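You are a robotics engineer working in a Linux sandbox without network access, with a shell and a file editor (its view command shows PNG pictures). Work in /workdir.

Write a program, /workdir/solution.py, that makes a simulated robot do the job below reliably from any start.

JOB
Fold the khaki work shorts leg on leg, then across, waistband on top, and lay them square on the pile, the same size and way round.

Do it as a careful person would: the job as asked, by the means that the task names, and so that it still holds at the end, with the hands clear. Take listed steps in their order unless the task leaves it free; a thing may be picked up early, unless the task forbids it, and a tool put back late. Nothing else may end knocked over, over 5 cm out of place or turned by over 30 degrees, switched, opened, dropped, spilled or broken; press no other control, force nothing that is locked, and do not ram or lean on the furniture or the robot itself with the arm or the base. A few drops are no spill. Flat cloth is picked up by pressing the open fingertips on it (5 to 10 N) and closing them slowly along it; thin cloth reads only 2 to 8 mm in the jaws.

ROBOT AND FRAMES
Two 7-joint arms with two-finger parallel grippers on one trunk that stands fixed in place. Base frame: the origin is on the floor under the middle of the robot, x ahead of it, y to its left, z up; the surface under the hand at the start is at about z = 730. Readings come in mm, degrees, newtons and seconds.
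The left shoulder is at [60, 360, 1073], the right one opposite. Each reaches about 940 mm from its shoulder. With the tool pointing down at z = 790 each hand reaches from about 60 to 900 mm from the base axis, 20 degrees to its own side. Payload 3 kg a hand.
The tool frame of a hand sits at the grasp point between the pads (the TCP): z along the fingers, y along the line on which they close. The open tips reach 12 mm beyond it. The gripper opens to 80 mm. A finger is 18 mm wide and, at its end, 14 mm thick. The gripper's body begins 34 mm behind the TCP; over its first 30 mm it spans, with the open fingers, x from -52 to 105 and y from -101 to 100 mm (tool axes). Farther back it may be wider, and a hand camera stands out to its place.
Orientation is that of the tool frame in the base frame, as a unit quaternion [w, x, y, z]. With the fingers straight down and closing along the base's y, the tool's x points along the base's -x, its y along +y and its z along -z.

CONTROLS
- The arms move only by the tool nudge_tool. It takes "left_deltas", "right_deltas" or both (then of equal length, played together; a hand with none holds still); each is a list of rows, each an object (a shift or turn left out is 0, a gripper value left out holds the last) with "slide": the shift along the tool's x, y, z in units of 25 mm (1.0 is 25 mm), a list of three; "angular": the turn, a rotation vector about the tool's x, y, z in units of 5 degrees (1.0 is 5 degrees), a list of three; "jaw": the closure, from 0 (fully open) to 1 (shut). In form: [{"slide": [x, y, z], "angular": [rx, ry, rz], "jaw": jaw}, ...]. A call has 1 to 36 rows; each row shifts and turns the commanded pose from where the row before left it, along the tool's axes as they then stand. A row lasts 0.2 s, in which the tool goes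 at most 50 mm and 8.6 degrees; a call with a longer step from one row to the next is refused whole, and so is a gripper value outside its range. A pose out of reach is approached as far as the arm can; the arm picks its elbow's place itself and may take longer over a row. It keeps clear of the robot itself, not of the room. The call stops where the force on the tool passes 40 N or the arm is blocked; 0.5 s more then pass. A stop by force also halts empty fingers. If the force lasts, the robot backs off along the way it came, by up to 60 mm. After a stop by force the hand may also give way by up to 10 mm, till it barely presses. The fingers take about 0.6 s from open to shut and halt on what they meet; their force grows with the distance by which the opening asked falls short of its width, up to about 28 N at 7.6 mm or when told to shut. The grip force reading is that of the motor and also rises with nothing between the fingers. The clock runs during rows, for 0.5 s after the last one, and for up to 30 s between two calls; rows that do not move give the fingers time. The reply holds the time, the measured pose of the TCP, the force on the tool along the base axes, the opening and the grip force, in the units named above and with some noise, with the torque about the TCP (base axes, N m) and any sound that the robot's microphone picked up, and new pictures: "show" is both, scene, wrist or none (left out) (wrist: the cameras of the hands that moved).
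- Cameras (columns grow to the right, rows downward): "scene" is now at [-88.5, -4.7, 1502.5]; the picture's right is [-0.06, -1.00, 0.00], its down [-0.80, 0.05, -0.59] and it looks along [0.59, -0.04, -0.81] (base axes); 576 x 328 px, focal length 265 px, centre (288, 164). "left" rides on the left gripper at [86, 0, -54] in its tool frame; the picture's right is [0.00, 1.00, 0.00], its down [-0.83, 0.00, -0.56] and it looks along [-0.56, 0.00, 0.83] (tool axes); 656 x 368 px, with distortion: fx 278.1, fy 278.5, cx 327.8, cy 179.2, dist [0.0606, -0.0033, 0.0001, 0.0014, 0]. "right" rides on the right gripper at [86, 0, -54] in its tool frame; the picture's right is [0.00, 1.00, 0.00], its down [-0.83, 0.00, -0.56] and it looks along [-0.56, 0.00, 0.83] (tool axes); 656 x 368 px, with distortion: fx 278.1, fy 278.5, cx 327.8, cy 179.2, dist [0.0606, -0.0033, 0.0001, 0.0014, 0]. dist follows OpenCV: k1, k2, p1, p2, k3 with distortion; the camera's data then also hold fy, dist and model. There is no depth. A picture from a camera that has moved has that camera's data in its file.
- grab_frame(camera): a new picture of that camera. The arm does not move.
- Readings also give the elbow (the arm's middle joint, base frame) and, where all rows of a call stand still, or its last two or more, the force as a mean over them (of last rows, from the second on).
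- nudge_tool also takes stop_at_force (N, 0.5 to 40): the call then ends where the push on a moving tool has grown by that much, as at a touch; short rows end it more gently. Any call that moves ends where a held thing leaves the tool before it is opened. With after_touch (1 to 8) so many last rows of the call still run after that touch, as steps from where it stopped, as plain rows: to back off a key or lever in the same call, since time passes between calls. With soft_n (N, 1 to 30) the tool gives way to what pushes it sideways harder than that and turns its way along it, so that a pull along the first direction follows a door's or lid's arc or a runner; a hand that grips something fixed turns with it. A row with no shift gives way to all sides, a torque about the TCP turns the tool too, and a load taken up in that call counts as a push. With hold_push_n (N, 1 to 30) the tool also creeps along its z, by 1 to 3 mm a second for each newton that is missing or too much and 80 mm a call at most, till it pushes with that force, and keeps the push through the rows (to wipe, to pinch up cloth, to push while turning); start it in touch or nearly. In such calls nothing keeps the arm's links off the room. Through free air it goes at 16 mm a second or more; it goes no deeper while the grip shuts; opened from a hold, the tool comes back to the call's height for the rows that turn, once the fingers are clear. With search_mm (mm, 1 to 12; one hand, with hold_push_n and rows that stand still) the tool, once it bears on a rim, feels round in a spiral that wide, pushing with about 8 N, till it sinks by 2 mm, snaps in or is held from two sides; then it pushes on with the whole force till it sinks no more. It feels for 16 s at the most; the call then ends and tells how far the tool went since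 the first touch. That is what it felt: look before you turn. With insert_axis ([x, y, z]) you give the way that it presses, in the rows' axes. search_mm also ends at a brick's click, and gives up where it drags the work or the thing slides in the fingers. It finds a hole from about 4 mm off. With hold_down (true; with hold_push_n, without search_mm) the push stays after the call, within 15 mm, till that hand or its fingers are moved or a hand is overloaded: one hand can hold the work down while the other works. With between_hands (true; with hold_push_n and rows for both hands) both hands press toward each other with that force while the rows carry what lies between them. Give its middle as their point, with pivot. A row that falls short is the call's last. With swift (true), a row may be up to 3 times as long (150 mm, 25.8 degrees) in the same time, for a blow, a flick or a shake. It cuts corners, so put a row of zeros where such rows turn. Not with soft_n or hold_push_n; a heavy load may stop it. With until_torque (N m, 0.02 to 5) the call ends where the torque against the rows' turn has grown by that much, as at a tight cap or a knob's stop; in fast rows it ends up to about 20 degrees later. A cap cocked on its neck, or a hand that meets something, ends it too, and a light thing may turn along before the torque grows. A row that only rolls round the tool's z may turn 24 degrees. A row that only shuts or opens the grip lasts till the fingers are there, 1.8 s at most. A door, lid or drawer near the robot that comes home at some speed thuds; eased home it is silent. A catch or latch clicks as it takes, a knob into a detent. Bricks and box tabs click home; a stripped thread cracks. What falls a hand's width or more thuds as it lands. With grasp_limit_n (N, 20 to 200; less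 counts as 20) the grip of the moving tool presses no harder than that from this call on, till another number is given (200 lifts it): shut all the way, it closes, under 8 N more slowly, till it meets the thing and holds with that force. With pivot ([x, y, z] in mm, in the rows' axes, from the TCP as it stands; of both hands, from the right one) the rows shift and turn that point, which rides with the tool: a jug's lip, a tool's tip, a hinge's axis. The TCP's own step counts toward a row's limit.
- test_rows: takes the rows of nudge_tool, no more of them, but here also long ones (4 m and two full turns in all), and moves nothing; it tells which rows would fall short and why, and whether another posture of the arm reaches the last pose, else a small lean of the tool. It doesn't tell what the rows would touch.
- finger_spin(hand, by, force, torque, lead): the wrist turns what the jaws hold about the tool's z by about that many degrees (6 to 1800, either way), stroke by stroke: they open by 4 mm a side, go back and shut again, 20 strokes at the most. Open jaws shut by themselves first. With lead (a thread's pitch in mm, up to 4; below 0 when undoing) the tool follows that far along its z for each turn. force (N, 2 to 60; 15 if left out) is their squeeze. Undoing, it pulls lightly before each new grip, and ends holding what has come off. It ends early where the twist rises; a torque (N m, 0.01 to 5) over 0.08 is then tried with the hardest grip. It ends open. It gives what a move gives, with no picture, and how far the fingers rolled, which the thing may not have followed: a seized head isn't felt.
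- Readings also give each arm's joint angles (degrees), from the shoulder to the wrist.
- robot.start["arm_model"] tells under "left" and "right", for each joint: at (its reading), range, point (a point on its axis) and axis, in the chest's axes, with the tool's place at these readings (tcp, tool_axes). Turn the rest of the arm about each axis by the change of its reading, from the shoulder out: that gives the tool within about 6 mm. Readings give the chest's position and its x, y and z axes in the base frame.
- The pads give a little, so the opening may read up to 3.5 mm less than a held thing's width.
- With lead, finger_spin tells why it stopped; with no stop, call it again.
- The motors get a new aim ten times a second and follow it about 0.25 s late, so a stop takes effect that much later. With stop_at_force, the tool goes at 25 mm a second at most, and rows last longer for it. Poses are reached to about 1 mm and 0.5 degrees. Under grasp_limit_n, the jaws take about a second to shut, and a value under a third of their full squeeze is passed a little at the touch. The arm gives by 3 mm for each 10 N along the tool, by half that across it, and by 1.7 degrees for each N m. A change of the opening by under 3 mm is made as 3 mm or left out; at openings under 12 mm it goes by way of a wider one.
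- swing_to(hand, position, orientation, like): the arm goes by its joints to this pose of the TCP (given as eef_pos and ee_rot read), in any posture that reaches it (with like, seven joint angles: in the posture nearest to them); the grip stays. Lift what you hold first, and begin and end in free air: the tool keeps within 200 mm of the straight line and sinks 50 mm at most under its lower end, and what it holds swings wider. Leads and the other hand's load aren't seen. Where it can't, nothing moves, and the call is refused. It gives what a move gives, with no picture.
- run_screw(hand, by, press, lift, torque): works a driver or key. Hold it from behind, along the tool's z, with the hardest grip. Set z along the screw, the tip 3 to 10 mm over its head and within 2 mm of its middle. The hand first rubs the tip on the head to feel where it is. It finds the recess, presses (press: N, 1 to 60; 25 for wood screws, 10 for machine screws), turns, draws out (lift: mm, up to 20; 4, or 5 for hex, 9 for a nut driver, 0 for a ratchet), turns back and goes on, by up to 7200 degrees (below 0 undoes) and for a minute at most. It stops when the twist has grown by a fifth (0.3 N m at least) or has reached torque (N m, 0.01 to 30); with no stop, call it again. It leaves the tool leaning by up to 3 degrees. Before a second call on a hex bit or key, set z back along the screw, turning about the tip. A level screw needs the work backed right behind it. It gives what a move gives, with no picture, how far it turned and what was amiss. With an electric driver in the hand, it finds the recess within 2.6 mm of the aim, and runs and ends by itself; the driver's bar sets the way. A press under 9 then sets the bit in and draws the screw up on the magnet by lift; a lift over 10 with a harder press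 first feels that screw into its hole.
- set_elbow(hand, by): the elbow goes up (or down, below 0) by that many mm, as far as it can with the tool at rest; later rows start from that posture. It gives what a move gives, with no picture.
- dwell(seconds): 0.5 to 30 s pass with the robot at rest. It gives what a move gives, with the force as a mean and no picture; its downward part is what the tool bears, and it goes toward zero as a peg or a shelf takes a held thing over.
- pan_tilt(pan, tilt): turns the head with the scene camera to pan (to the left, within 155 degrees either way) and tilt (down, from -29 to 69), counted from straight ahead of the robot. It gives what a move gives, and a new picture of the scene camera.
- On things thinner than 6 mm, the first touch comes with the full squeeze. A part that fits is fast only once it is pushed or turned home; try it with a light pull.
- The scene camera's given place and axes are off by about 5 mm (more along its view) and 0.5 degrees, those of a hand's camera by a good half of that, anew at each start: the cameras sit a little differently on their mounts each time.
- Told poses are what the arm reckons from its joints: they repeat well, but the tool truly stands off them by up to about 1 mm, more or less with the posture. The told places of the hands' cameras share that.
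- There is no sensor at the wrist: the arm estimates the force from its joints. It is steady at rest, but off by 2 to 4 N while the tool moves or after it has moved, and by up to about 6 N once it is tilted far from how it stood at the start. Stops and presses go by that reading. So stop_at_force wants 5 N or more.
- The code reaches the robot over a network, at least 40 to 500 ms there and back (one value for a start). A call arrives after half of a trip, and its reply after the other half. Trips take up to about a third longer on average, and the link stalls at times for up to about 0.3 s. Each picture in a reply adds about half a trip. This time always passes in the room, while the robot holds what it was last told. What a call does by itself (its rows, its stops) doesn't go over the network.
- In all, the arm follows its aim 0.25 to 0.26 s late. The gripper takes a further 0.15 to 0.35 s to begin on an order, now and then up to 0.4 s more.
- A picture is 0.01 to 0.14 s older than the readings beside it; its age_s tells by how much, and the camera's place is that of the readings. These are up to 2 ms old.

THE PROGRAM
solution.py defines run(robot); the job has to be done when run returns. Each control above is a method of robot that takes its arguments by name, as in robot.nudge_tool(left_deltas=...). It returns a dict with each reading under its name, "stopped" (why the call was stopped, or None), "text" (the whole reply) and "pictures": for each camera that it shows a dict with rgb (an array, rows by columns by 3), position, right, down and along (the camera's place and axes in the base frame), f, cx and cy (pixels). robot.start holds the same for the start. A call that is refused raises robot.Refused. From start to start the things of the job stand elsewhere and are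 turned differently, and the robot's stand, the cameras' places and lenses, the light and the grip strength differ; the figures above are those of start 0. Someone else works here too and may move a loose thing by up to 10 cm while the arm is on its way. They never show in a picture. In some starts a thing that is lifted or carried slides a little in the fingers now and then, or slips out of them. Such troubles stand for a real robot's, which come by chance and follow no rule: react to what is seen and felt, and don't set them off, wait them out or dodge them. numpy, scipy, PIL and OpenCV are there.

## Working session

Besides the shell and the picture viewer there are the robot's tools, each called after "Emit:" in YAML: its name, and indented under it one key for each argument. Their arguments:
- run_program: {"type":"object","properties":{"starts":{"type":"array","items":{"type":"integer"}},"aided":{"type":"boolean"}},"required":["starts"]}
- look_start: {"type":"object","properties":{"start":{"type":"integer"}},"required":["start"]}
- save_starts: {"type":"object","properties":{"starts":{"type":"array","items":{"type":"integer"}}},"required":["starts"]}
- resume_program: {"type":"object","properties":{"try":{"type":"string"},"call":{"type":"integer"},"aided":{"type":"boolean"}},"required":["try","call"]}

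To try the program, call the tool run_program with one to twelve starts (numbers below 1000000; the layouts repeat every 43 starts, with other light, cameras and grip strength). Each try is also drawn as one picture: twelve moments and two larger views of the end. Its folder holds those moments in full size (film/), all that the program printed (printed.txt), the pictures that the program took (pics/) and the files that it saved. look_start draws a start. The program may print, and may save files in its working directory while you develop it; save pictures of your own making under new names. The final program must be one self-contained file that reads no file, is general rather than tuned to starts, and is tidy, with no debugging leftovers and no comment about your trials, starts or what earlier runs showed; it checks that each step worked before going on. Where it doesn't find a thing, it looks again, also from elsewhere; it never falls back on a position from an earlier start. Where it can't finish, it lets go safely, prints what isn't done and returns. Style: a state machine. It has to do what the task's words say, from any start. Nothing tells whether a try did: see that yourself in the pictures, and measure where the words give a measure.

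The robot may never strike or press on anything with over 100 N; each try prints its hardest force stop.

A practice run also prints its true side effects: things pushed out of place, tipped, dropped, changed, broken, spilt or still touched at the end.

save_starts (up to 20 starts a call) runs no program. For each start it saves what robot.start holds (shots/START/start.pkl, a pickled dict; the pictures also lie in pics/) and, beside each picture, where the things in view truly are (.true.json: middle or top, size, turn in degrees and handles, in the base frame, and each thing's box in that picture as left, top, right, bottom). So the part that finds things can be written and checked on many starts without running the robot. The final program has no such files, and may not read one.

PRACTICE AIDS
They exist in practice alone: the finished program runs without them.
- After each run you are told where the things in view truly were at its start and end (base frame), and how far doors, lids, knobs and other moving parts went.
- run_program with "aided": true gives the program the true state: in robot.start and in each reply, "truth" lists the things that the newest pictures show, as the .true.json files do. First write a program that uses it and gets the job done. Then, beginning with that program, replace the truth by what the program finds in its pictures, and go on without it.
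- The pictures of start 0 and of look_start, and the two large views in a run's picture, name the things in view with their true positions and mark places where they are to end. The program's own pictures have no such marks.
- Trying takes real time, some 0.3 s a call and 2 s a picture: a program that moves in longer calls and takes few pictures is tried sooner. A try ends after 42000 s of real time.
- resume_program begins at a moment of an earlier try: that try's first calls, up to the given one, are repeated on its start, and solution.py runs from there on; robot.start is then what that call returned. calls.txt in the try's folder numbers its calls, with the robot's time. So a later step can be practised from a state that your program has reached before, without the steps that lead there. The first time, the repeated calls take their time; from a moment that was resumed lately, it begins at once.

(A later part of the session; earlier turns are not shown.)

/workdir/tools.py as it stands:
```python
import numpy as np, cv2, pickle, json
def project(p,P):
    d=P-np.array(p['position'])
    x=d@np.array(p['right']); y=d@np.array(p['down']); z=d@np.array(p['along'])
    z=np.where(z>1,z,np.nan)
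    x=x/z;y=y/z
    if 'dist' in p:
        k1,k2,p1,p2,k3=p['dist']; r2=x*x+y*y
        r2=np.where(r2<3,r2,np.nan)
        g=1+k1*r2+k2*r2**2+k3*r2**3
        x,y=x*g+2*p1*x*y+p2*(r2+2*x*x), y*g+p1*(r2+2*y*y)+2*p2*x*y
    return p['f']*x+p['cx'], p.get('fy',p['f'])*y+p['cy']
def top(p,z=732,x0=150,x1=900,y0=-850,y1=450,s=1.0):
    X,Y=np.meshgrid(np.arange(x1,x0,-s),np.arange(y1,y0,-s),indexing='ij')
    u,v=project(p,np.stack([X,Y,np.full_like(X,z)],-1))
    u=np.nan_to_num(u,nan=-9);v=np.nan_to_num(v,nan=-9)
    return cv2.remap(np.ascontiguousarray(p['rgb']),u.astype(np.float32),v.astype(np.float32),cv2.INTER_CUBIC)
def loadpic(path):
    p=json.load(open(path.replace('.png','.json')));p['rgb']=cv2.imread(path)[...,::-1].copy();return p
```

View /workdir/m0.png

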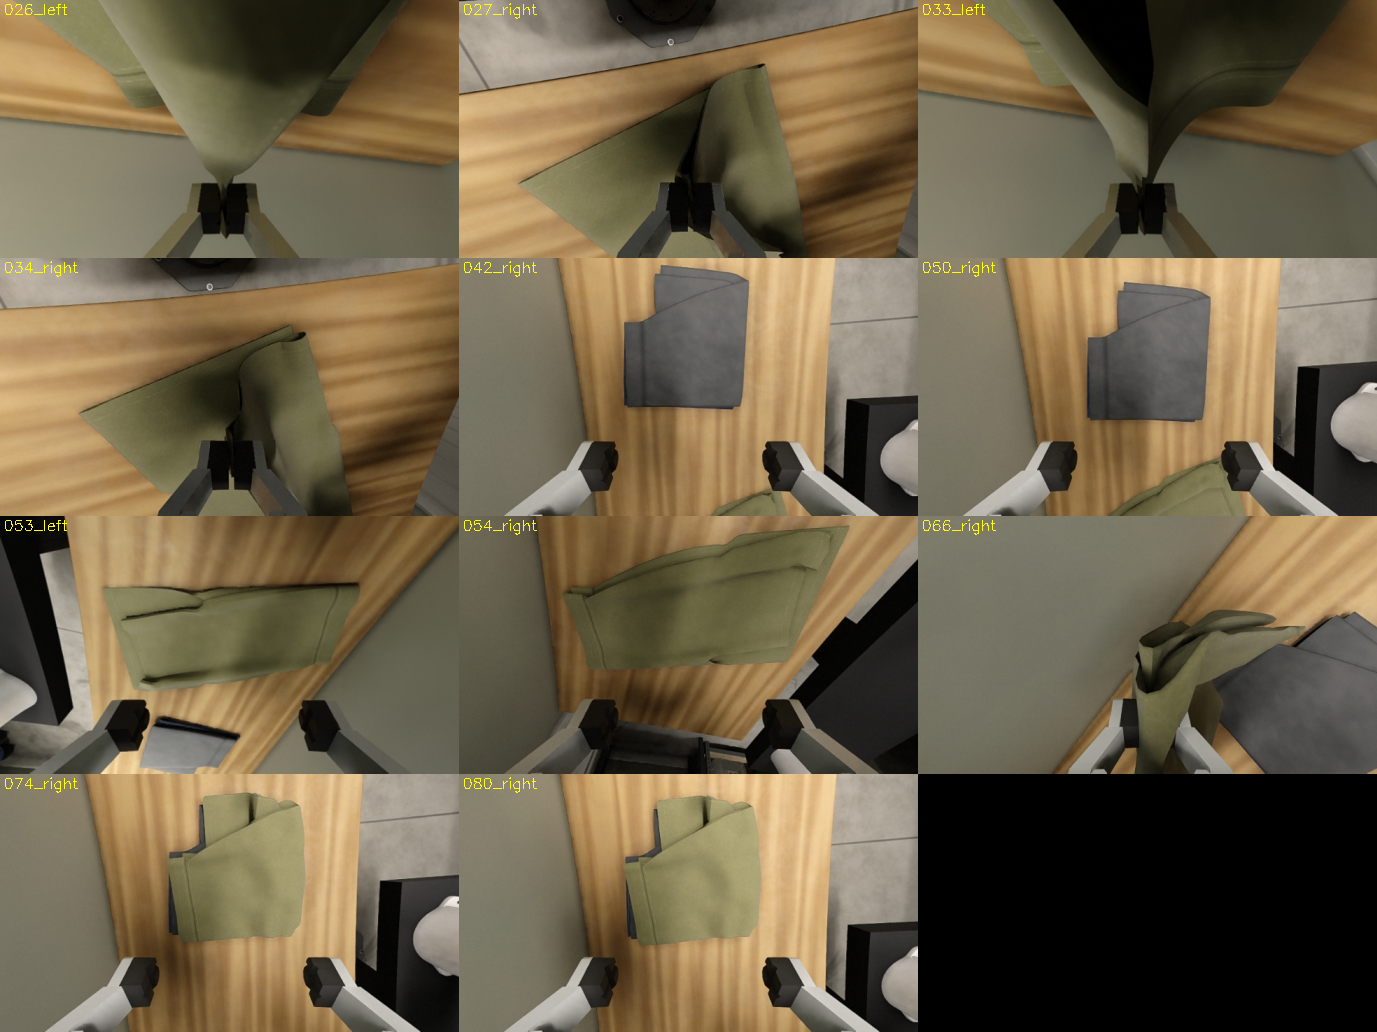

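```bash
cd /workdir; ls; ls src dev; cat src/a_head.py src/b_vision.py
```

```text
__pycache__
dev
m0.png
m1.png
pics
runs
shots
solution.py
src
start0
tools.py
dev:
build.sh
crop.py
e1.py
e10.py
e11.py
e2.py
e3.py
e3b.py
e4.py
e5.py
e6.py
e7.py
e8.py
e9.py
hook.py
kin.py
last.sh
lib.py
mk.sh
mont.py
pileavg.py
score.py
skew.py
stats.py
top.py
tv.py

src:
a_head.py
b_vision.py
c_arms.py
d_plan.py
e_job.py
"""Fold the khaki shorts leg on leg, then across, and lay them square on the pile.

The left leg is folded onto the right one by its two outer corners. Both hands then pinch the
piece along the line of the cross fold, lift it so that it hangs double, and lay it down on the
pile from the far edge to the near one. A pile that the left hand cannot reach is drawn nearer
first and pushed back to its place afterwards.

Lengths are in mm, angles in degrees, forces in N. A garment's own frame has x toward its
waistband and y to the left.
"""
import math

import cv2
import numpy as np
from scipy.spatial.transform import Rotation

HANDS = ("left", "right")
TABLE_Z = 730
UP = np.array([0.0, 0.0, 1.0])
SHOULDERS = {"left": np.array([60.0, 360.0, 1073.0]), "right": np.array([60.0, -360.0, 1073.0])}


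class Trouble(Exception):
    """A step did not work out."""


# ---------------------------------------------------------------- geometry

def turn(axis, degrees):
    """Rotation matrix about the axis "x", "y" or "z"."""
    return Rotation.from_euler(axis, degrees, degrees=True).as_matrix()


def fingers_down(yaw=0.0, lean=0.0):
    """Tool axes with the hand camera facing the heading yaw and the tips leaning that way."""
    return turn("z", yaw) @ turn("y", -lean) @ np.diag([-1.0, 1.0, -1.0])


def within_reach(hand, position, axes):
    """Whether the arm gets to this tool pose without being fully stretched or fully bent."""
    to_flange = position - 207 * axes[:, 2] - SHOULDERS[hand]
    along = to_flange @ axes[:, 2]
    across = math.sqrt(to_flange @ to_flange - along ** 2)
    return 225 < math.hypot(across - 88, along) < 705


def reachable(waypoints):
    return all(within_reach(hand, *pose) for poses in waypoints for hand, pose in poses.items())


def moved(pose, by):
    return pose[0] + by, pose[1]


class Place:
    """Where a flat thing lies: its origin and its heading."""

    def __init__(self, xy, yaw):
        self.xy = np.array(xy[:2], float)
        self.yaw = float(yaw)
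        self.axes = turn("z", yaw)

    def at(self, x, y, z=0.0):
        """A point of the thing's own frame, in the base frame."""
        return self.axes @ [x, y, z] + [*self.xy, 0.0]

    def to_base(self, points):
        return points @ self.axes.T + [*self.xy, 0.0]

    def to_own(self, points):
        return (points - np.array([*self.xy, 0.0])) @ self.axes

    def shifted(self, by):
        return Place(self.xy + by[:2], self.yaw)


class Outline:
    """Evenly spread points on a thing's rim, given anticlockwise as (x, y, height over the table)."""

    SPACING = 5.0

    def __init__(self, corners):
        corners = np.array(corners, float) + [0, 0, TABLE_Z]
        points, normals = [], []
        for start, end in zip(corners, corners[1:]):
            dx, dy = (end - start)[:2]
            length = math.hypot(dx, dy)
            count = max(1, round(length / self.SPACING))
            points += [start + (end - start) * (i + 0.5) / count for i in range(count)]
            normals += [[dy / length, -dx / length, 0.0]] * count
        self.points, self.normals = np.array(points), np.array(normals)


def mirrored(corners):
    return [(x, -y, height) for x, y, height in reversed(corners)]


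# The open shorts, from the middle of the waistband.
LENGTH, WAIST, HEM = 479, 196, 317
LEFT_HALF = [(0, 0, 4), (0, 140, 6), (0, WAIST, 13), (-44, 199, 9), (-101, 233, 5), (-167, 260, 4),
             (-217, 273, 4), (-287, 285, 4), (-319, 302, 4), (-LENGTH, HEM, 4), (-LENGTH, 190, 4),
             (-LENGTH, 31, 4), (-307, 14, 4), (-295, 0, 4)]
OPEN_SHORTS = Outline(LEFT_HALF + mirrored(LEFT_HALF)[1:])
LEFT_WAIST, RIGHT_WAIST = Outline(LEFT_HALF[:6]), Outline(mirrored(LEFT_HALF[:6]))
LEFT_HEM, RIGHT_HEM = Outline(LEFT_HALF[8:11]), Outline(mirrored(LEFT_HALF[8:11]))

# The shorts folded leg on leg, in the same frame.
FOLD_EDGE = -7
HALVED_SHORTS = Outline([(0, -WAIST, 22), (0, FOLD_EDGE, 18), (-295, FOLD_EDGE, 8)]
                        + mirrored(LEFT_HALF[3:-1]) + [(0, -WAIST, 12)])

# The pile, from its middle: the waistband lies at the far edge, the legs show on the right.
PILE_HEIGHT = 32
PILE_FAR, PILE_NEAR, PILE_LEFT, PILE_RIGHT = 135, -133, 153, -150
PILE_RIM = [(130, -37), (PILE_FAR + 5, PILE_LEFT), (-128, PILE_LEFT + 3), (PILE_NEAR, -118),
            (-100, -134), (46, PILE_RIGHT), (63, -132), (62, -56), (90, -39), (130, -37)]
PILE = Outline([(x, y, PILE_HEIGHT - 6) for x, y in PILE_RIM])
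FULL_PILE = Outline([(x, y, PILE_HEIGHT + 15) for x, y in PILE_RIM])


# ---------------------------------------------------------------- vision

class View:
    """One picture, which tells for points of the room whether bare table shows there."""

    def __init__(self, picture, on_hand):
        self.camera = picture
        self.blur = 5 if on_hand else 14
        logs = np.log(cv2.GaussianBlur(picture["rgb"].astype(np.float32), (0, 0), 0.8) + 3)
        self.redness = logs[..., 0] - logs[..., 1]
        self.blueness = logs[..., 2] - logs[..., 1]
        self.wood_level = self._wood_level()

    def _wood_level(self):
        """The redness that parts the wood from cloth in this light."""
        values = self.redness.clip(-0.15, 0.6)
        level = 0.2
        for _ in range(10):
            low, high = values[values <= level], values[values > level]
            if min(len(low), len(high)) < 100:
                break
            level = min((np.median(low) + np.median(high)) / 2, np.median(low) + 0.16)
        return level

    def sample(self, image, points):
        """The image's values where the points (rows by columns by 3) show, NaN out of sight."""
        camera = self.camera
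        rays = points - np.array(camera["position"])
        depth = np.maximum(rays @ np.array(camera["along"]), 1e-3)
        x, y = rays @ np.array(camera["right"]) / depth, rays @ np.array(camera["down"]) / depth
        k1, k2, p1, p2, k3 = camera.get("dist", [0] * 5)
        r2 = np.minimum(x * x + y * y, 4.0)
        gain = 1 + r2 * (k1 + r2 * (k2 + r2 * k3))
        column = camera["cx"] + camera["f"] * (x * gain + 2 * p1 * x * y + p2 * (r2 + 2 * x * x))
        row = camera["cy"] + camera.get("fy", camera["f"]) * (
            y * gain + 2 * p2 * x * y + p1 * (r2 + 2 * y * y))
        column, row = (np.where(r2 < 4.0, v, -9).astype(np.float32) for v in (column, row))
        return cv2.remap(image, column, row, cv2.INTER_LINEAR, borderValue=math.nan)

    def wood(self, points):
        """1 where the table shows, -1 where something else does, 0 out of sight."""
        return np.nan_to_num(np.tanh((self.sample(self.redness, points) - self.wood_level) / 0.04))


def search(view, outline, guess, spread, twist):
    """The place near the guess at which the outline best parts cloth from wood."""
    cell, band = 3.0, (0.5 * view.blur, view.blur, 1.5 * view.blur)
    middle = outline.points.mean(axis=0)
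    radius = int(np.linalg.norm(outline.points - middle, axis=1).max() / cell) + 9
    steps = np.arange(-radius - int(spread / cell), radius + int(spread / cell) + 1) * cell
    grid = np.stack(np.meshgrid(steps, steps, [0.0], indexing="ij"), axis=-1)[:, :, 0]
    centre = guess.to_base(middle)
    wood = view.wood(grid + centre).astype(np.float32)
    best_score, best = -math.inf, guess
    for yaw in guess.yaw + np.linspace(-twist, twist, 2 * math.ceil(twist / 2.5) + 1):
        axes = turn("z", yaw)
        kernel = np.zeros((2 * radius + 1, 2 * radius + 1), np.float32)
        for offset in band + tuple(-v for v in band):
            cells = (outline.points - middle + offset * outline.normals) @ axes.T / cell
            rows, columns = np.round(cells[:, :2].T).astype(int) + radius
            np.add.at(kernel, (rows, columns), np.sign(offset))
        scores = cv2.matchTemplate(wood, kernel, cv2.TM_CCORR)
        if scores.max() > best_score:
            row, column = np.unravel_index(scores.argmax(), scores.shape)
            found = centre + grid[row + radius, column + radius]
            best_score, best = scores.max(), Place(found - axes @ middle, yaw)
    return best


def rim_offsets(view, outline, place, window):
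    """How far outside each point of the outline the cloth ends; NaN where no rim shows."""
    side = view.blur
    offsets = np.arange(-window - side, window + side) + 0.5
    normals = outline.normals @ place.axes.T
    wood = view.wood(place.to_base(outline.points)[:, None] + offsets[:, None] * normals[:, None])
    sums = np.pad(wood.cumsum(axis=1), ((0, 0), (1, 0)))
    steps = (sums[:, 2 * side:] - 2 * sums[:, side:-side] + sums[:, :-2 * side]) / (2 * side)
    return np.where(steps.max(axis=1) > 0.6, steps.argmax(axis=1) - window, np.nan)


def locate(views, outline, guess, spread, twist, share=0.5):
    """The outline's place in the views, or None if less than this share of it is seen to fit."""
    place = search(views[0], outline, guess, spread, twist)
    middle = outline.points.mean(axis=0)
    arms = outline.points - middle
    levers = arms[:, 0] * outline.normals[:, 1] - arms[:, 1] * outline.normals[:, 0]
    effects = np.tile(np.column_stack([outline.normals[:, :2], levers / 100]), (len(views), 1))
    for window in (14, 14, 10, 10, 10):
        offsets = np.concatenate([rim_offsets(view, outline, place, window) for view in views])
        weights = np.nan_to_num(1 / (1 + (offsets / (0.4 * window)) ** 2))
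        weighted = effects.T * weights
        dx, dy, twisted = np.linalg.solve(weighted @ effects + np.eye(3),
                                          weighted @ np.nan_to_num(offsets))
        yaw = place.yaw + math.degrees(twisted / 100)
        place = Place(place.to_base(middle + [dx, dy, 0]) - turn("z", yaw) @ middle, yaw)
    fits = (np.abs(offsets) <= views[0].blur).reshape(len(views), -1).any(axis=0)
    normals = outline.normals[fits, :2]
    pinned_both_ways = np.linalg.eigvalsh(normals.T @ normals)[0] * Outline.SPACING > 15
    return place if fits.mean() >= share and pinned_both_ways else None
```

```bash
cd /workdir; cat src/c_arms.py src/d_plan.py
```

```text
# ---------------------------------------------------------------- arms

class Arms:
    """Moves the hands through waypoints, each a dict of hand: (position, axes)."""

    MAX_ROWS = 36

    def __init__(self, robot):
        self.robot = robot
        self.readings = robot.start

    def pose(self, hand):
        w, x, y, z = self.readings[hand + "_ee_rot"]
        return (np.array(self.readings[hand + "_eef_pos"], float),
                Rotation.from_quat([x, y, z, w]).as_matrix())

    def holds_cloth(self, hand, thickness=1.0):
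        return thickness <= self.readings[hand + "_width"] < 20

    def view(self, camera):
        return View(self.robot.grab_frame(camera=camera)["pictures"][camera], camera in HANDS)

    def move(self, *waypoints, step=30, slack=10, opening=None, **options):
        path = self._path(waypoints, step)
        calls = math.ceil(len(path) / self.MAX_ROWS)
        for part in np.array_split(np.array(path, dtype=object), calls):
            rows = {hand + "_deltas": self._rows(hand, part, opening) for hand in part[0]}
            self.readings = self.robot.nudge_tool(**rows, **options)
            if self.readings["stopped"]:
                raise Trouble(f"a move was stopped: {self.readings['stopped']}")
            for hand, (position, _) in part[-1].items():
                if np.linalg.norm(self.pose(hand)[0] - position) > slack:
                    raise Trouble(f"the {hand} hand did not get to {position.round()}")

    def _path(self, waypoints, step):
        """The waypoints cut into steps that one row can make."""
        path = [{hand: self.pose(hand) for hand in waypoints[0]}]
        for goal in waypoints:
            start = path[-1]
            shifts = {hand: goal[hand][0] - start[hand][0] for hand in start}
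            turns = {hand: Rotation.from_matrix(start[hand][1].T @ goal[hand][1]) for hand in start}
            count = max(1, *(math.ceil(np.linalg.norm(shift) / step) for shift in shifts.values()),
                        *(math.ceil(math.degrees(t.magnitude()) / 6.5) for t in turns.values()))
            for share in np.arange(1, count + 1) / count:
                path.append({hand: (position + share * shifts[hand], axes @ Rotation.from_rotvec(
                    share * turns[hand].as_rotvec()).as_matrix())
                    for hand, (position, axes) in start.items()})
        return path[1:]

    def _rows(self, hand, path, opening):
        position, axes = self.pose(hand)
        jaw = {} if opening is None else {"jaw": 1 - opening / 80}
        rows = []
        for poses in path:
            goal, goal_axes = poses[hand]
            angles = Rotation.from_matrix(axes.T @ goal_axes).as_rotvec(degrees=True)
            rows.append({"slide": (axes.T @ (goal - position) / 25).tolist(),
                         "angular": (angles / 5).tolist(), **jaw})
            position, axes = goal, goal_axes
        return rows

    def set_jaws(self, hands, openings, **options):
        rows = [{"jaw": float(1 - opening / 80)} for opening in openings]
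        self.readings = self.robot.nudge_tool(**{hand + "_deltas": rows for hand in hands}, **options)

    def pinch(self, poses, opening):
        """Press the open fingertips on the cloth under these poses and close them along it."""
        self.move({hand: moved(pose, 35 * UP) for hand, pose in poses.items()}, opening=opening)
        self.move(poses)
        self.set_jaws(poses, [opening] * 10, hold_push_n=7)
        self.set_jaws(poses, [*np.linspace(opening, 0, 6)[1:], 0], hold_push_n=7)
        self.set_jaws(poses, [0, 0])


# ---------------------------------------------------------------- plans

CORNER_ANGLE = 40
WAIST_BITE, HEM_BITE = 50, 50
WAIST_INSET = 32


def waist_grip(shorts):
    """The left hand takes the left end of the waistband from the side."""
    return shorts.at(-WAIST_INSET, WAIST, TABLE_Z + 22), fingers_down(shorts.yaw, 15)


def hem_grip(shorts):
    """The right hand takes the left leg's outer corner across its tip, leaning as its reach needs."""
    position = shorts.at(-LENGTH + 8, HEM - 9, TABLE_Z + 20)
    for lean in (-6, 0, 6, 12, 17, 21):
        axes = fingers_down(shorts.yaw + CORNER_ANGLE, lean)
        if within_reach("right", position, axes):
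            break
    return (position, axes), lean


class LegFold:
    """The arcs on which the two held corners go over onto the right half of the shorts."""

    RAISED, LOOKING = 1 / 3, 2 / 3

    def __init__(self, waist, hem, hem_lean):
        """waist and hem are the shorts' place as seen at either of the two right corners."""
        self.waist, self.hem, self.hem_lean = waist, hem, hem_lean
        side = waist.at(0, -WAIST) - hem.at(-LENGTH, -HEM)
        self.yaw = math.degrees(math.atan2(side[1], side[0]) - math.atan2(HEM - WAIST, LENGTH))
        for self.end_lean in np.arange(min(hem_lean, 0), -30, -4):
            if all(within_reach("right", *self.poses(t)["right"]) for t in (0.75, 0.85, 0.92, 1)):
                break

    def poses(self, phase):
        over, rise = (1 - math.cos(math.pi * phase)) / 2, math.sin(math.pi * phase)
        height = TABLE_Z + 18 + 12 * phase
        waist = self.waist.at(-WAIST_INSET + 4 * over + 3 * rise, (WAIST - 24) - (2 * WAIST - 42) * over,
                              height + 110 * rise)
        hem = self.hem.at(-LENGTH + 20 - 3 * rise, (HEM - 22) - (2 * HEM - 44) * over,
                          height + 170 * rise)
        hem_axes = turn("z", self.yaw) @ turn("x", 20 * over) @ fingers_down(
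            CORNER_ANGLE * (1 - 2 * over), self.hem_lean + (self.end_lean - self.hem_lean) * over)
        return {"left": (waist, fingers_down(self.yaw, 15 + 6 * over)), "right": (hem, hem_axes)}

    def arc(self, start, end):
        return [self.poses(t) for t in np.linspace(start, end, round(12 * abs(end - start)) + 1)[1:]]

    def dragged(self, distance):
        """The same fold with the shorts drawn to the left and a little nearer.

        The hem goes only part of the way, which keeps the arms apart and turns the shorts.
        """
        by = np.array([-0.25 * distance, distance])
        twist = math.degrees(0.4 * distance / LENGTH)
        waist, hem = (Place(place.xy + by, place.yaw + twist) for place in (self.waist, self.hem))
        return LegFold(waist, hem, self.hem_lean)

    def taut(self):
        """The raised hands just far enough to the left for the cloth to pull."""
        poses, left = self.poses(self.RAISED), turn("z", self.yaw)[:, 1]
        return {"left": moved(poses["left"], 62 * left), "right": moved(poses["right"], 90 * left)}

    def drag_needed(self, pile, margin):
        """How far the shorts have to go left, for the left hand's reach and to clear the pile."""
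        pile_rim = pile.to_base(PILE.points)[:, :2]
        for distance in range(0, 200, 10):
            fold = self.dragged(distance - margin)
            seam = np.vstack([fold.waist.to_base(RIGHT_WAIST.points),
                              fold.hem.to_base(RIGHT_HEM.points)])[:, :2]
            beside = np.abs(seam[:, None, 0] - pile_rim[None, :, 0]) < 20
            gaps = (seam[:, None, 1] - pile_rim[None, :, 1])[beside]
            if within_reach("left", *fold.poses(1)["left"]) and np.all(gaps > 10):
                break
        return distance


CROSS_FOLD, SPLAY, SPAN = 261, 2, 207


def cross_grips(shorts, height):
    """Both hands astride the line of the cross fold, near its two ends."""
    left = shorts.at(-CROSS_FOLD, FOLD_EDGE - 28, TABLE_Z + height)
    axes = turn("z", shorts.yaw - SPLAY)
    return {"left": (left, axes @ fingers_down(-90, 15)),
            "right": (left - SPAN * axes[:, 1], axes @ fingers_down(90))}


def laying_path(pile):
    """The hands' way from over the pile down to its near edge.

    The shorts hang askew at first, the right hand higher, so that they touch down with their far
    left corner while the left hand stays well short of it; they come level as they are laid.
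    """
    end = pile.at(PILE_NEAR + 23, PILE_LEFT - 23, TABLE_Z + PILE_HEIGHT + 42)
    path = []
    for height, ahead, skew in ((215, 185, 30), (170, 155, 30), (140, 125, 25), (110, 102, 19.5),
                                (80, 80, 14), (40, 40, 7), (0, 0, 0)):
        axes = turn("z", pile.yaw - SPLAY + skew) @ turn("x", -skew)
        left = end + ahead * axes[:, 0] + height * UP
        tilted = axes @ turn("y", -30)
        path.append({"left": (left, tilted @ fingers_down(-90, 35)),
                     "right": (left - (SPAN + 3) * axes[:, 1], tilted @ fingers_down(90))})
    return path


DRAW_ANGLE = 20


def pile_shift_needed(pile, margin):
    """The shortest shift, to the left and a little nearer, that brings the pile within reach."""
    way = turn("z", pile.yaw + DRAW_ANGLE)[:, 1]
    for distance in range(0, 300, 5):
        path = laying_path(pile.shifted(distance * way))
        if all(within_reach("left", *poses["left"]) for poses in path):
            break
    return (distance + margin) * way if distance else np.zeros(3)


def view_of_pile(pile):
    """The right hand's pose that puts its camera straight over the pile."""
    axes = fingers_down(pile.yaw + 90, -25)
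    return {"right": (pile.at(0, 0, TABLE_Z + 470) - axes @ [86, 0, -54], axes)}


PARKED = {"left": (np.array([560.0, 400.0, 1080.0]), fingers_down()),
          "right": (np.array([560.0, -400.0, 1080.0]), fingers_down())}
```

```bash
cd /workdir; cat src/e_job.py dev/hook.py dev/build.sh
```

```text
# ---------------------------------------------------------------- the job

class Job:
    """The state machine. Each state does one step, checks it and returns the next state."""

    def __init__(self, robot):
        self.robot = robot
        self.arms = Arms(robot)
        self.shorts = self.pile = self.pile_home = self.fold = None

    def run(self):
        state = self.survey
        while state:
            state = state()

    def survey(self):
        """Find the shorts and the pile with the head camera."""
        self.arms.move(PARKED, step=40, opening=80)
        for pan in (-14, 0, -28):
            view = View(self.robot.pan_tilt(pan=pan, tilt=52)["pictures"]["scene"], on_hand=False)
            self.shorts = locate([view], OPEN_SHORTS, Place((800, 50), 0), 300, 40, share=0.8)
            self.pile = locate([view], PILE, Place((550, -520), 0), 300, 50, share=0.7)
            if self.shorts and self.pile:
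                return self.take_corners
        raise Trouble("the shorts and the pile were not found")

    def corner_seen(self, hand, outline, guess):
        place = locate([self.arms.view(hand)], outline, guess, 60, 10, share=0.25)
        if not place:
            raise Trouble(f"the {hand} hand does not see its corner of the shorts")
        return place

    def take_corners(self):
        """Pinch the left leg's hem corner and then the waistband's left end."""
        arms, shorts = self.arms, self.shorts
        waist, (hem, _) = waist_grip(shorts), hem_grip(shorts)
        over_waist = moved(waist, shorts.axes @ [-20, 0, 100])
        arms.move({"left": moved(over_waist, 50 * UP), "right": (np.array([390.0, -50.0, 930.0]), hem[1])},
                  {"left": over_waist, "right": moved(hem, shorts.axes @ [13, -15, 100])}, step=40)
        at_hem = self.corner_seen("right", LEFT_HEM, shorts)
        hem, lean = hem_grip(at_hem)
        arms.pinch({"right": hem}, HEM_BITE)
        arms.move({"right": hem})
        at_waist = self.corner_seen("left", LEFT_WAIST, shorts)
        arms.pinch({"left": waist_grip(at_waist)}, WAIST_BITE)
        if not all(arms.holds_cloth(hand) for hand in HANDS):
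            raise Trouble("a corner was missed")
        left = shorts.axes[:, 1]
        self.fold = LegFold(at_waist.shifted(24 * left), at_hem.shifted(12 * left), lean)
        arms.move(*self.fold.arc(0, LegFold.RAISED))
        return self.fold_over

    def fold_over(self):
        """Draw the shorts to the left if need be, carry the corners over and look for their mates."""
        arms, fold = self.arms, self.fold
        pile = self.pile.shifted(pile_shift_needed(self.pile, 25))
        distance = fold.drag_needed(pile, margin=15)
        if distance > 10:
            fold = fold.dragged(distance)
            arms.move(fold.taut(), step=15, slack=50)
        arms.move(*fold.arc(LegFold.RAISED, LegFold.LOOKING))
        fold = self.fold = LegFold(self.corner_seen("left", RIGHT_WAIST, fold.waist),
                                   self.corner_seen("right", RIGHT_HEM, fold.hem), fold.hem_lean)
        if fold.drag_needed(pile, margin=-10) == 0:
            return self.land_corners
        arms.move(*fold.arc(LegFold.LOOKING, LegFold.RAISED))
        return self.fold_over

    def land_corners(self):
        arms, fold = self.arms, self.fold
        arms.move(*fold.arc(LegFold.LOOKING, 1))
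        arms.set_jaws(HANDS, [80, 80])
        end, axes = fold.poses(1), turn("z", fold.yaw)
        arms.move({"left": moved(end["left"], axes @ [0, 0, 50]),
                   "right": moved(end["right"], axes @ [-10, -15, 50])}, slack=40)
        arms.move({"left": moved(end["left"], [-120, 60, 180]),
                   "right": (np.array([450.0, -200.0, 930.0]), end["right"][1])}, step=40)
        self.shorts = Place(fold.waist.xy, fold.yaw)
        return self.bring_pile

    def look_at_pile(self, outline):
        self.arms.move({**PARKED, **view_of_pile(self.pile)}, step=40)
        view = self.arms.view("right")
        pile = locate([view], outline, self.pile, 110, 20, share=0.6)
        if not pile:
            raise Trouble("the pile was not found")
        self.pile = pile
        return view

    def bring_pile(self):
        """Measure the pile and, if it is out of the left hand's reach, draw it nearer."""
        self.look_at_pile(PILE)
        self.pile_home = self.pile_home or self.pile
        shift = pile_shift_needed(self.pile, 10)
        if not shift.any():
            return self.take_across
        arms = self.arms
        press = self.pile.at(-5, 5, TABLE_Z + PILE_HEIGHT + 19), fingers_down(self.pile.yaw + 90)
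        arms.move({"right": moved(press, 60 * UP)}, {"right": press})
        arms.set_jaws(["right"], [80] * 10, hold_push_n=15)
        arms.move({"right": moved(arms.pose("right"), 1.1 * shift)}, step=6, slack=20, hold_push_n=15)
        arms.move({"right": moved(arms.pose("right"), 80 * UP)})
        self.pile = self.pile.shifted(shift)
        return self.bring_pile

    def take_across(self):
        """Check the first fold, pinch all layers along the cross fold and lift them."""
        arms, shorts = self.arms, self.shorts
        arms.move({"left": (shorts.at(-CROSS_FOLD, 0, 1050), fingers_down(shorts.yaw - 90)),
                   "right": (shorts.at(-CROSS_FOLD, -270, 1050), fingers_down(shorts.yaw + 90))}, step=40)
        views = [arms.view(hand) for hand in HANDS]
        shorts = locate(views, HALVED_SHORTS, shorts, 110, 15, share=0.6)
        if not shorts:
            raise Trouble("the legs do not lie on each other")
        self.shorts = shorts
        arms.move(cross_grips(shorts, 120), step=40)
        arms.pinch(cross_grips(shorts, 30), 80)
        arms.move(cross_grips(shorts, 320), step=25)
        if not all(arms.holds_cloth(hand, 5) for hand in HANDS):
            raise Trouble("not all layers were caught")
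        return self.lay_on_pile

    def lay_on_pile(self):
        arms = self.arms
        path = laying_path(self.pile)
        arms.move(path[0], step=25)
        arms.view("right")
        arms.move(*path[1:], step=20)
        arms.set_jaws(HANDS, [40, 40])
        arms.move({hand: moved(pose, 20 * UP - 60 * pose[1][:, 2]) for hand, pose in path[-1].items()},
                  slack=40)
        arms.move({hand: moved(pose, self.pile.axes @ [60, 60 * (hand == "left"), 170])
                   for hand, pose in path[-1].items()}, opening=80, slack=40)
        return self.check_laying

    def check_laying(self):
        pile = self.pile
        self.arms.move({**PARKED, **view_of_pile(pile)}, step=40)
        self.arms.view("right")
        return self.return_pile

    def return_pile(self):
        """Push a pile that was drawn nearer back to its place, by the side of its lowest garment."""
        arms, pile = self.arms, self.pile
        way = np.append(self.pile_home.xy - pile.xy, 0)
        distance = np.linalg.norm(way)
        if distance < 20:
            return self.finish
        forward, left, _ = way @ pile.axes
        reach = PILE_LEFT + 22
        touch = (pile.at(np.clip(reach * forward / left, -70, 70), reach, TABLE_Z + 20),
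                 fingers_down(pile.yaw + 90, -30))
        start = moved(touch, -30 * way / distance)
        arms.move({"right": moved(start, 130 * UP)}, {"right": start})
        arms.move({"right": moved(touch, way)}, step=8)
        back = moved(touch, way * (1 - 30 / distance))
        arms.move({"right": back}, {"right": moved(back, 130 * UP)})
        self.pile = self.pile_home
        self.look_at_pile(FULL_PILE)
        return self.return_pile

    def finish(self):
        self.arms.move(PARKED, step=40)
        return None


def run(robot):
    Job(robot).run()


# ---- dev hook
import os, functools
def variant(name):
    for i in range(1000):
        try: os.mkdir(f'/tmp/var_{name}_{i}'); print('variant',i); return i
        except FileExistsError: pass
TR={}
def _r(v): return tuple(int(round(x)) for x in v)
def _keep(r):
    for t in r.get('truth') or []:
        for k in ('khaki','grey'):
            if k in t['name']: TR[k]=t
def _garment(k):
    hl,hr,wr,wl=np.array(k['own_corners']); d=wr-hr
    S=Place(wr,math.degrees(math.atan2(d[1],d[0])-math.atan2(HEM-WAIST,LENGTH))); S=Place(S.at(0,WAIST),S.yaw)
    return S,f"yaw {S.yaw:.1f} at {_r(S.xy)} wl-wr {_r(S.to_own(wl)-S.to_own(wr))} hl-hr {_r(S.to_own(hl)-S.to_own(hr))} neck {_r(S.to_own(np.array(k['neck'])))} top {k['top_z']:.0f}"
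def _onpile():
    k,g=TR['khaki'],TR['grey']; P=Place(g['centre'],g['yaw']+90); f=lambda p:_r(P.to_own(np.array(p)))
    C=[f(p) for p in k['corners']]; O=[f(p) for p in k['own_corners']]; N=f(k['neck']); A=np.array(C+O+[N])
    return f"a {A[:,0].min()}..{A[:,0].max()} n {A[:,1].min()}..{A[:,1].max()} size {np.ptp(A[:,1])}x{np.ptp(A[:,0])} top {k['top_z']:.0f} C {C} hl,hr,wr,wl {O} neck {N}"
class Spy:
    def __init__(s,r): s._r=r; s.start=r.start; s.Refused=r.Refused
    def __getattr__(s,n):
        def f(**k):
            r=getattr(s._r,n)(**k); _keep(r)
            x=[l[:230] for l in r['text'].splitlines() if any(w in l for w in ('short','stop','reach','clear','sound','blocked')) and 'shorts' not in l]
            if x: print('   !',r.get('clock'),x)
            return r
        return f
_run=run
def run(robot):
    try: _run(Spy(robot))
    except Exception as e:
        import traceback; print('EXC',repr(e),[(f.name,f.lineno) for f in traceback.extract_tb(e.__traceback__)][3:])
_locate=locate
def locate(views,outline,*a,**k):
    p=_locate(views,outline,*a,**k); name=[n for n,v in globals().items() if v is outline][0]
    if p is None: print('  ',name,'NONE'); return p
    sh=(np.abs([rim_offsets(v,outline,p,10) for v in views])<=views[0].blur).any(0).mean(); e=''
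    c={'LEFT_HEM':(0,-LENGTH,HEM),'RIGHT_HEM':(1,-LENGTH,-HEM),'RIGHT_WAIST':(2,0,-WAIST),'LEFT_WAIST':(3,0,WAIST)}.get(name)
    if c and 'khaki' in TR: e=f" err {_r(p.at(*c[1:])[:2]-TR['khaki']['own_corners'][c[0]][:2])} moved {_r(p.at(*c[1:])[:2]-a[0].at(*c[1:])[:2])}"
    if 'PILE' in name and 'grey' in TR: e=f" err {_r(p.xy-TR['grey']['centre'][:2])} {p.yaw-TR['grey']['yaw']-90:.1f}"
    if name=='HALVED_SHORTS' and 'khaki' in TR: e=' TRUE '+_garment(TR['khaki'])[1]
    if name!='OPEN_SHORTS': print('  ',name,_r(p.xy),f'{p.yaw:.1f} sh {sh:.2f}{e}')
    return p
def _wrap(name):
    f=getattr(Job,name)
    @functools.wraps(f)
    def g(self):
        n=f(self); r=self.arms.readings
        if name in ('take_corners','fold_over','take_across'): print(name,r['clock'],'w',r['left_width'],r['right_width'])
        if name=='check_laying' and 'grey' in TR: print('RESULT',r['clock'],_onpile())
        return n
    setattr(Job,name,g)
for _n in ('take_corners','fold_over','take_across','check_laying'): _wrap(_n)
_taut=LegFold.taut
def taut(self):
    p=_taut(self); print('   taut',_r(p['left'][0]),_r(p['right'][0]),'plan',_r(self.waist.xy),round(self.yaw,1)); return p
LegFold.taut=taut
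#!/bin/bash
cd /workdir; cat src/[a-e]_*.py "$@" > solution.py; python3 -m py_compile solution.py
```

```bash
cd /workdir; ls runs | tail -40; ls shots; cat dev/stats.py; python3 dev/stats.py 2>&1 | tail -45
```

```text
004_start0
005_start0
005_start43
005_start86
006_start13
007_start13
008_start13
009_start13
010_start13
011_start13
012_start13
013_start13
014_start3
015_start3
016_start13
017_start13
018_start13
019_start13
020_start13
021_start0
021_start1
021_start11
021_start16
021_start17
021_start18
021_start2
021_start3
021_start5
021_start6
021_start8
021_start9
022_start13
023_start13
024_start2
024_start3
024_start5
025_start3
025_start5
026_start3
026_start5
0
1
10
11
12
13
14
15
16
17
18
19
2
3
4
5
6
7
8
9
import sys,glob,ast; sys.path.insert(0,'/workdir')
from tools import *
import math
acc=[];accw=[]
for s in (0,1,2,3,5,6,8,9,11,16,17,18):
    d=f'runs/021_start{s}'; T=ast.literal_eval(open(d+'/printed.txt').readline()); g=[t for t in T if 'grey' in t['name']][0]; k=[t for t in T if 'khaki' in t['name']][0]
    hl,hr,wr,wl=[np.array(c[:2]) for c in k['own_corners']]
    n=(hl-hr)/np.linalg.norm(hl-hr); f=np.array([n[1],-n[0]]); o=(hl+hr)/2
    X,Y=np.meshgrid(np.arange(540,-60,-1.),np.arange(380,-380,-1.),indexing='ij')
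    P=np.concatenate([o+X[...,None]*f+Y[...,None]*n,np.full(X.shape+(1,),735.)],-1)
    line=f'{s:2d}'
    for f_ in [sorted(glob.glob(d+'/pics/*_scene.png'))[1],sorted(glob.glob(d+'/pics/*_left.png'))[-1],sorted(glob.glob(d+'/pics/*_right.png'))[-1]]:
        p=loadpic(f_); u,v=project(p,P); u=np.nan_to_num(u,nan=-9).astype('f'); v=np.nan_to_num(v,nan=-9).astype('f')
        im=cv2.remap(cv2.GaussianBlur(p['rgb'].astype('f'),(0,0),0.8),u,v,cv2.INTER_LINEAR); ok=(u>2)&(u<p['rgb'].shape[1]-3)&(v>2)&(v<(320 if 'scene' in f_ else 240))
        L=np.log(im+3); r=L[...,0]-L[...,1]; b=L[...,2]-L[...,1]
        w=196+(480-X)*0.25
        kh=ok&(X>20)&(X<460)&(abs(Y)>60)&(abs(Y)<w-25); wo=ok&(X>0)&(X<480)&(Y>w+40)&(Y<380)
        q=lambda a:'/'.join(f'{x:.2f}' for x in np.percentile(a,[3,50,97]))
        line+=f' | K r {q(r[kh])} b {np.median(b[kh]):.2f} W r {q(r[wo])} b {np.median(b[wo]):.2f}'
        if 'scene' in f_: acc.append(im)
    print(line)
im=np.mean(acc,0); cv2.imwrite('m0.png',cv2.resize((255*(im/255)**.6).astype(np.uint8)[...,::-1],None,fx=1.4,fy=1.4))
L=np.log(im+3); r=L[...,0]-L[...,1]; m=(r<0.17).astype(np.uint8)
m[:15]=0
nn,lab=cv2.connectedComponents(cv2.morphologyEx(m,cv2.MORPH_OPEN,np.ones((9,9)))); m=(lab==lab[200,380]).astype(np.uint8)
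c=max(cv2.findContours(m,0,1)[0],key=len); c=cv2.approxPolyDP(c,1.8,True)[:,0]
print([(540-int(y),380-int(x)) for x,y in c]); print('corners',[(round((p-o)@f),round((p-o)@n)) for p in (hl,hr,wr,wl)])
 0 | K r 0.06/0.08/0.10 b -0.55 W r 0.13/0.32/0.41 b -0.69 | K r 0.11/0.13/0.16 b -0.58 W r 0.39/0.46/0.54 b -0.83 | K r 0.09/0.11/0.14 b -0.50 W r 0.31/0.39/0.47 b -0.73
 1 | K r 0.02/0.03/0.04 b -0.42 W r 0.06/0.27/0.36 b -0.57 | K r -0.01/-0.00/0.01 b -0.40 W r 0.01/0.31/0.38 b -0.67 | K r 0.01/0.02/0.04 b -0.34 W r 0.22/0.29/0.35 b -0.58
 2 | K r 0.05/0.07/0.08 b -0.43 W r 0.26/0.34/0.41 b -0.58 | K r 0.05/0.06/0.08 b -0.45 W r 0.33/0.39/0.45 b -0.69 | K r 0.01/0.03/0.04 b -0.34 W r 0.24/0.31/0.37 b -0.55
 3 | K r 0.01/0.02/0.02 b -0.41 W r 0.20/0.24/0.31 b -0.55 | K r 0.02/0.02/0.03 b -0.39 W r 0.29/0.34/0.39 b -0.68 | K r 0.04/0.04/0.06 b -0.34 W r 0.24/0.29/0.39 b -0.57
 5 | K r 0.05/0.06/0.07 b -0.46 W r 0.07/0.32/0.40 b -0.61 | K r 0.05/0.07/0.09 b -0.51 W r 0.06/0.40/0.50 b -0.77 | K r 0.07/0.08/0.10 b -0.46 W r 0.08/0.38/0.45 b -0.71
 6 | K r 0.03/0.04/0.05 b -0.44 W r 0.23/0.27/0.35 b -0.59 | K r -0.02/-0.01/0.01 b -0.41 W r 0.26/0.31/0.36 b -0.67 | K r 0.04/0.05/0.07 b -0.40 W r 0.25/0.32/0.40 b -0.63
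 8 | K r 0.03/0.04/0.07 b -0.48 W r 0.24/0.33/0.40 b -0.67 | K r 0.03/0.05/0.08 b -0.51 W r 0.32/0.39/0.47 b -0.78 | K r 0.05/0.07/0.09 b -0.46 W r 0.30/0.36/0.42 b -0.69
 9 | K r -0.02/-0.01/-0.00 b -0.35 W r 0.09/0.30/0.38 b -0.55 | K r 0.03/0.05/0.07 b -0.43 W r 0.04/0.38/0.45 b -0.65 | K r 0.06/0.07/0.10 b -0.36 W r 0.06/0.37/0.45 b -0.62
11 | K r 0.04/0.05/0.06 b -0.42 W r 0.26/0.34/0.40 b -0.59 | K r 0.01/0.02/0.04 b -0.44 W r 0.32/0.38/0.43 b -0.72 | K r -0.01/0.01/0.03 b -0.35 W r 0.22/0.29/0.35 b -0.57
16 | K r 0.13/0.14/0.15 b -0.46 W r 0.37/0.44/0.52 b -0.68 | K r 0.01/0.03/0.04 b -0.45 W r 0.30/0.37/0.43 b -0.68 | K r 0.07/0.09/0.11 b -0.43 W r 0.34/0.39/0.47 b -0.69
17 | K r 0.01/0.02/0.03 b -0.47 W r 0.21/0.27/0.35 b -0.62 | K r 0.03/0.04/0.05 b -0.49 W r 0.32/0.37/0.42 b -0.80 | K r 0.04/0.06/0.07 b -0.42 W r 0.26/0.33/0.40 b -0.66
18 | K r 0.02/0.03/0.04 b -0.49 W r 0.22/0.30/0.36 b -0.64 | K r 0.03/0.05/0.07 b -0.51 W r 0.32/0.38/0.44 b -0.77 | K r 0.05/0.06/0.07 b -0.41 W r 0.26/0.33/0.39 b -0.64
[(487, 194), (477, 198), (443, 202), (378, 237), (317, 262), (262, 279), (194, 289), (161, 306), (15, 320), (5, 314), (2, 301), (-1, 65), (2, 43), (8, 37), (21, 33), (57, 32), (162, 21), (178, 14), (184, 5), (180, -5), (161, -14), (121, -17), (97, -22), (15, -27), (3, -34), (0, -42), (-1, -280), (2, -304), (8, -312), (23, -315), (47, -310), (94, -309), (113, -304), (144, -303), (168, -298), (197, -283), (231, -280), (308, -258), (377, -229), (405, -212), (434, -199), (474, -191), (483, -186), (485, -169), (478, -139), (480, -20), (478, 135), (480, 149), (490, 177), (490, 190)]
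corners [(0, 317), (0, -317), (480, -198), (478, 195)]
```

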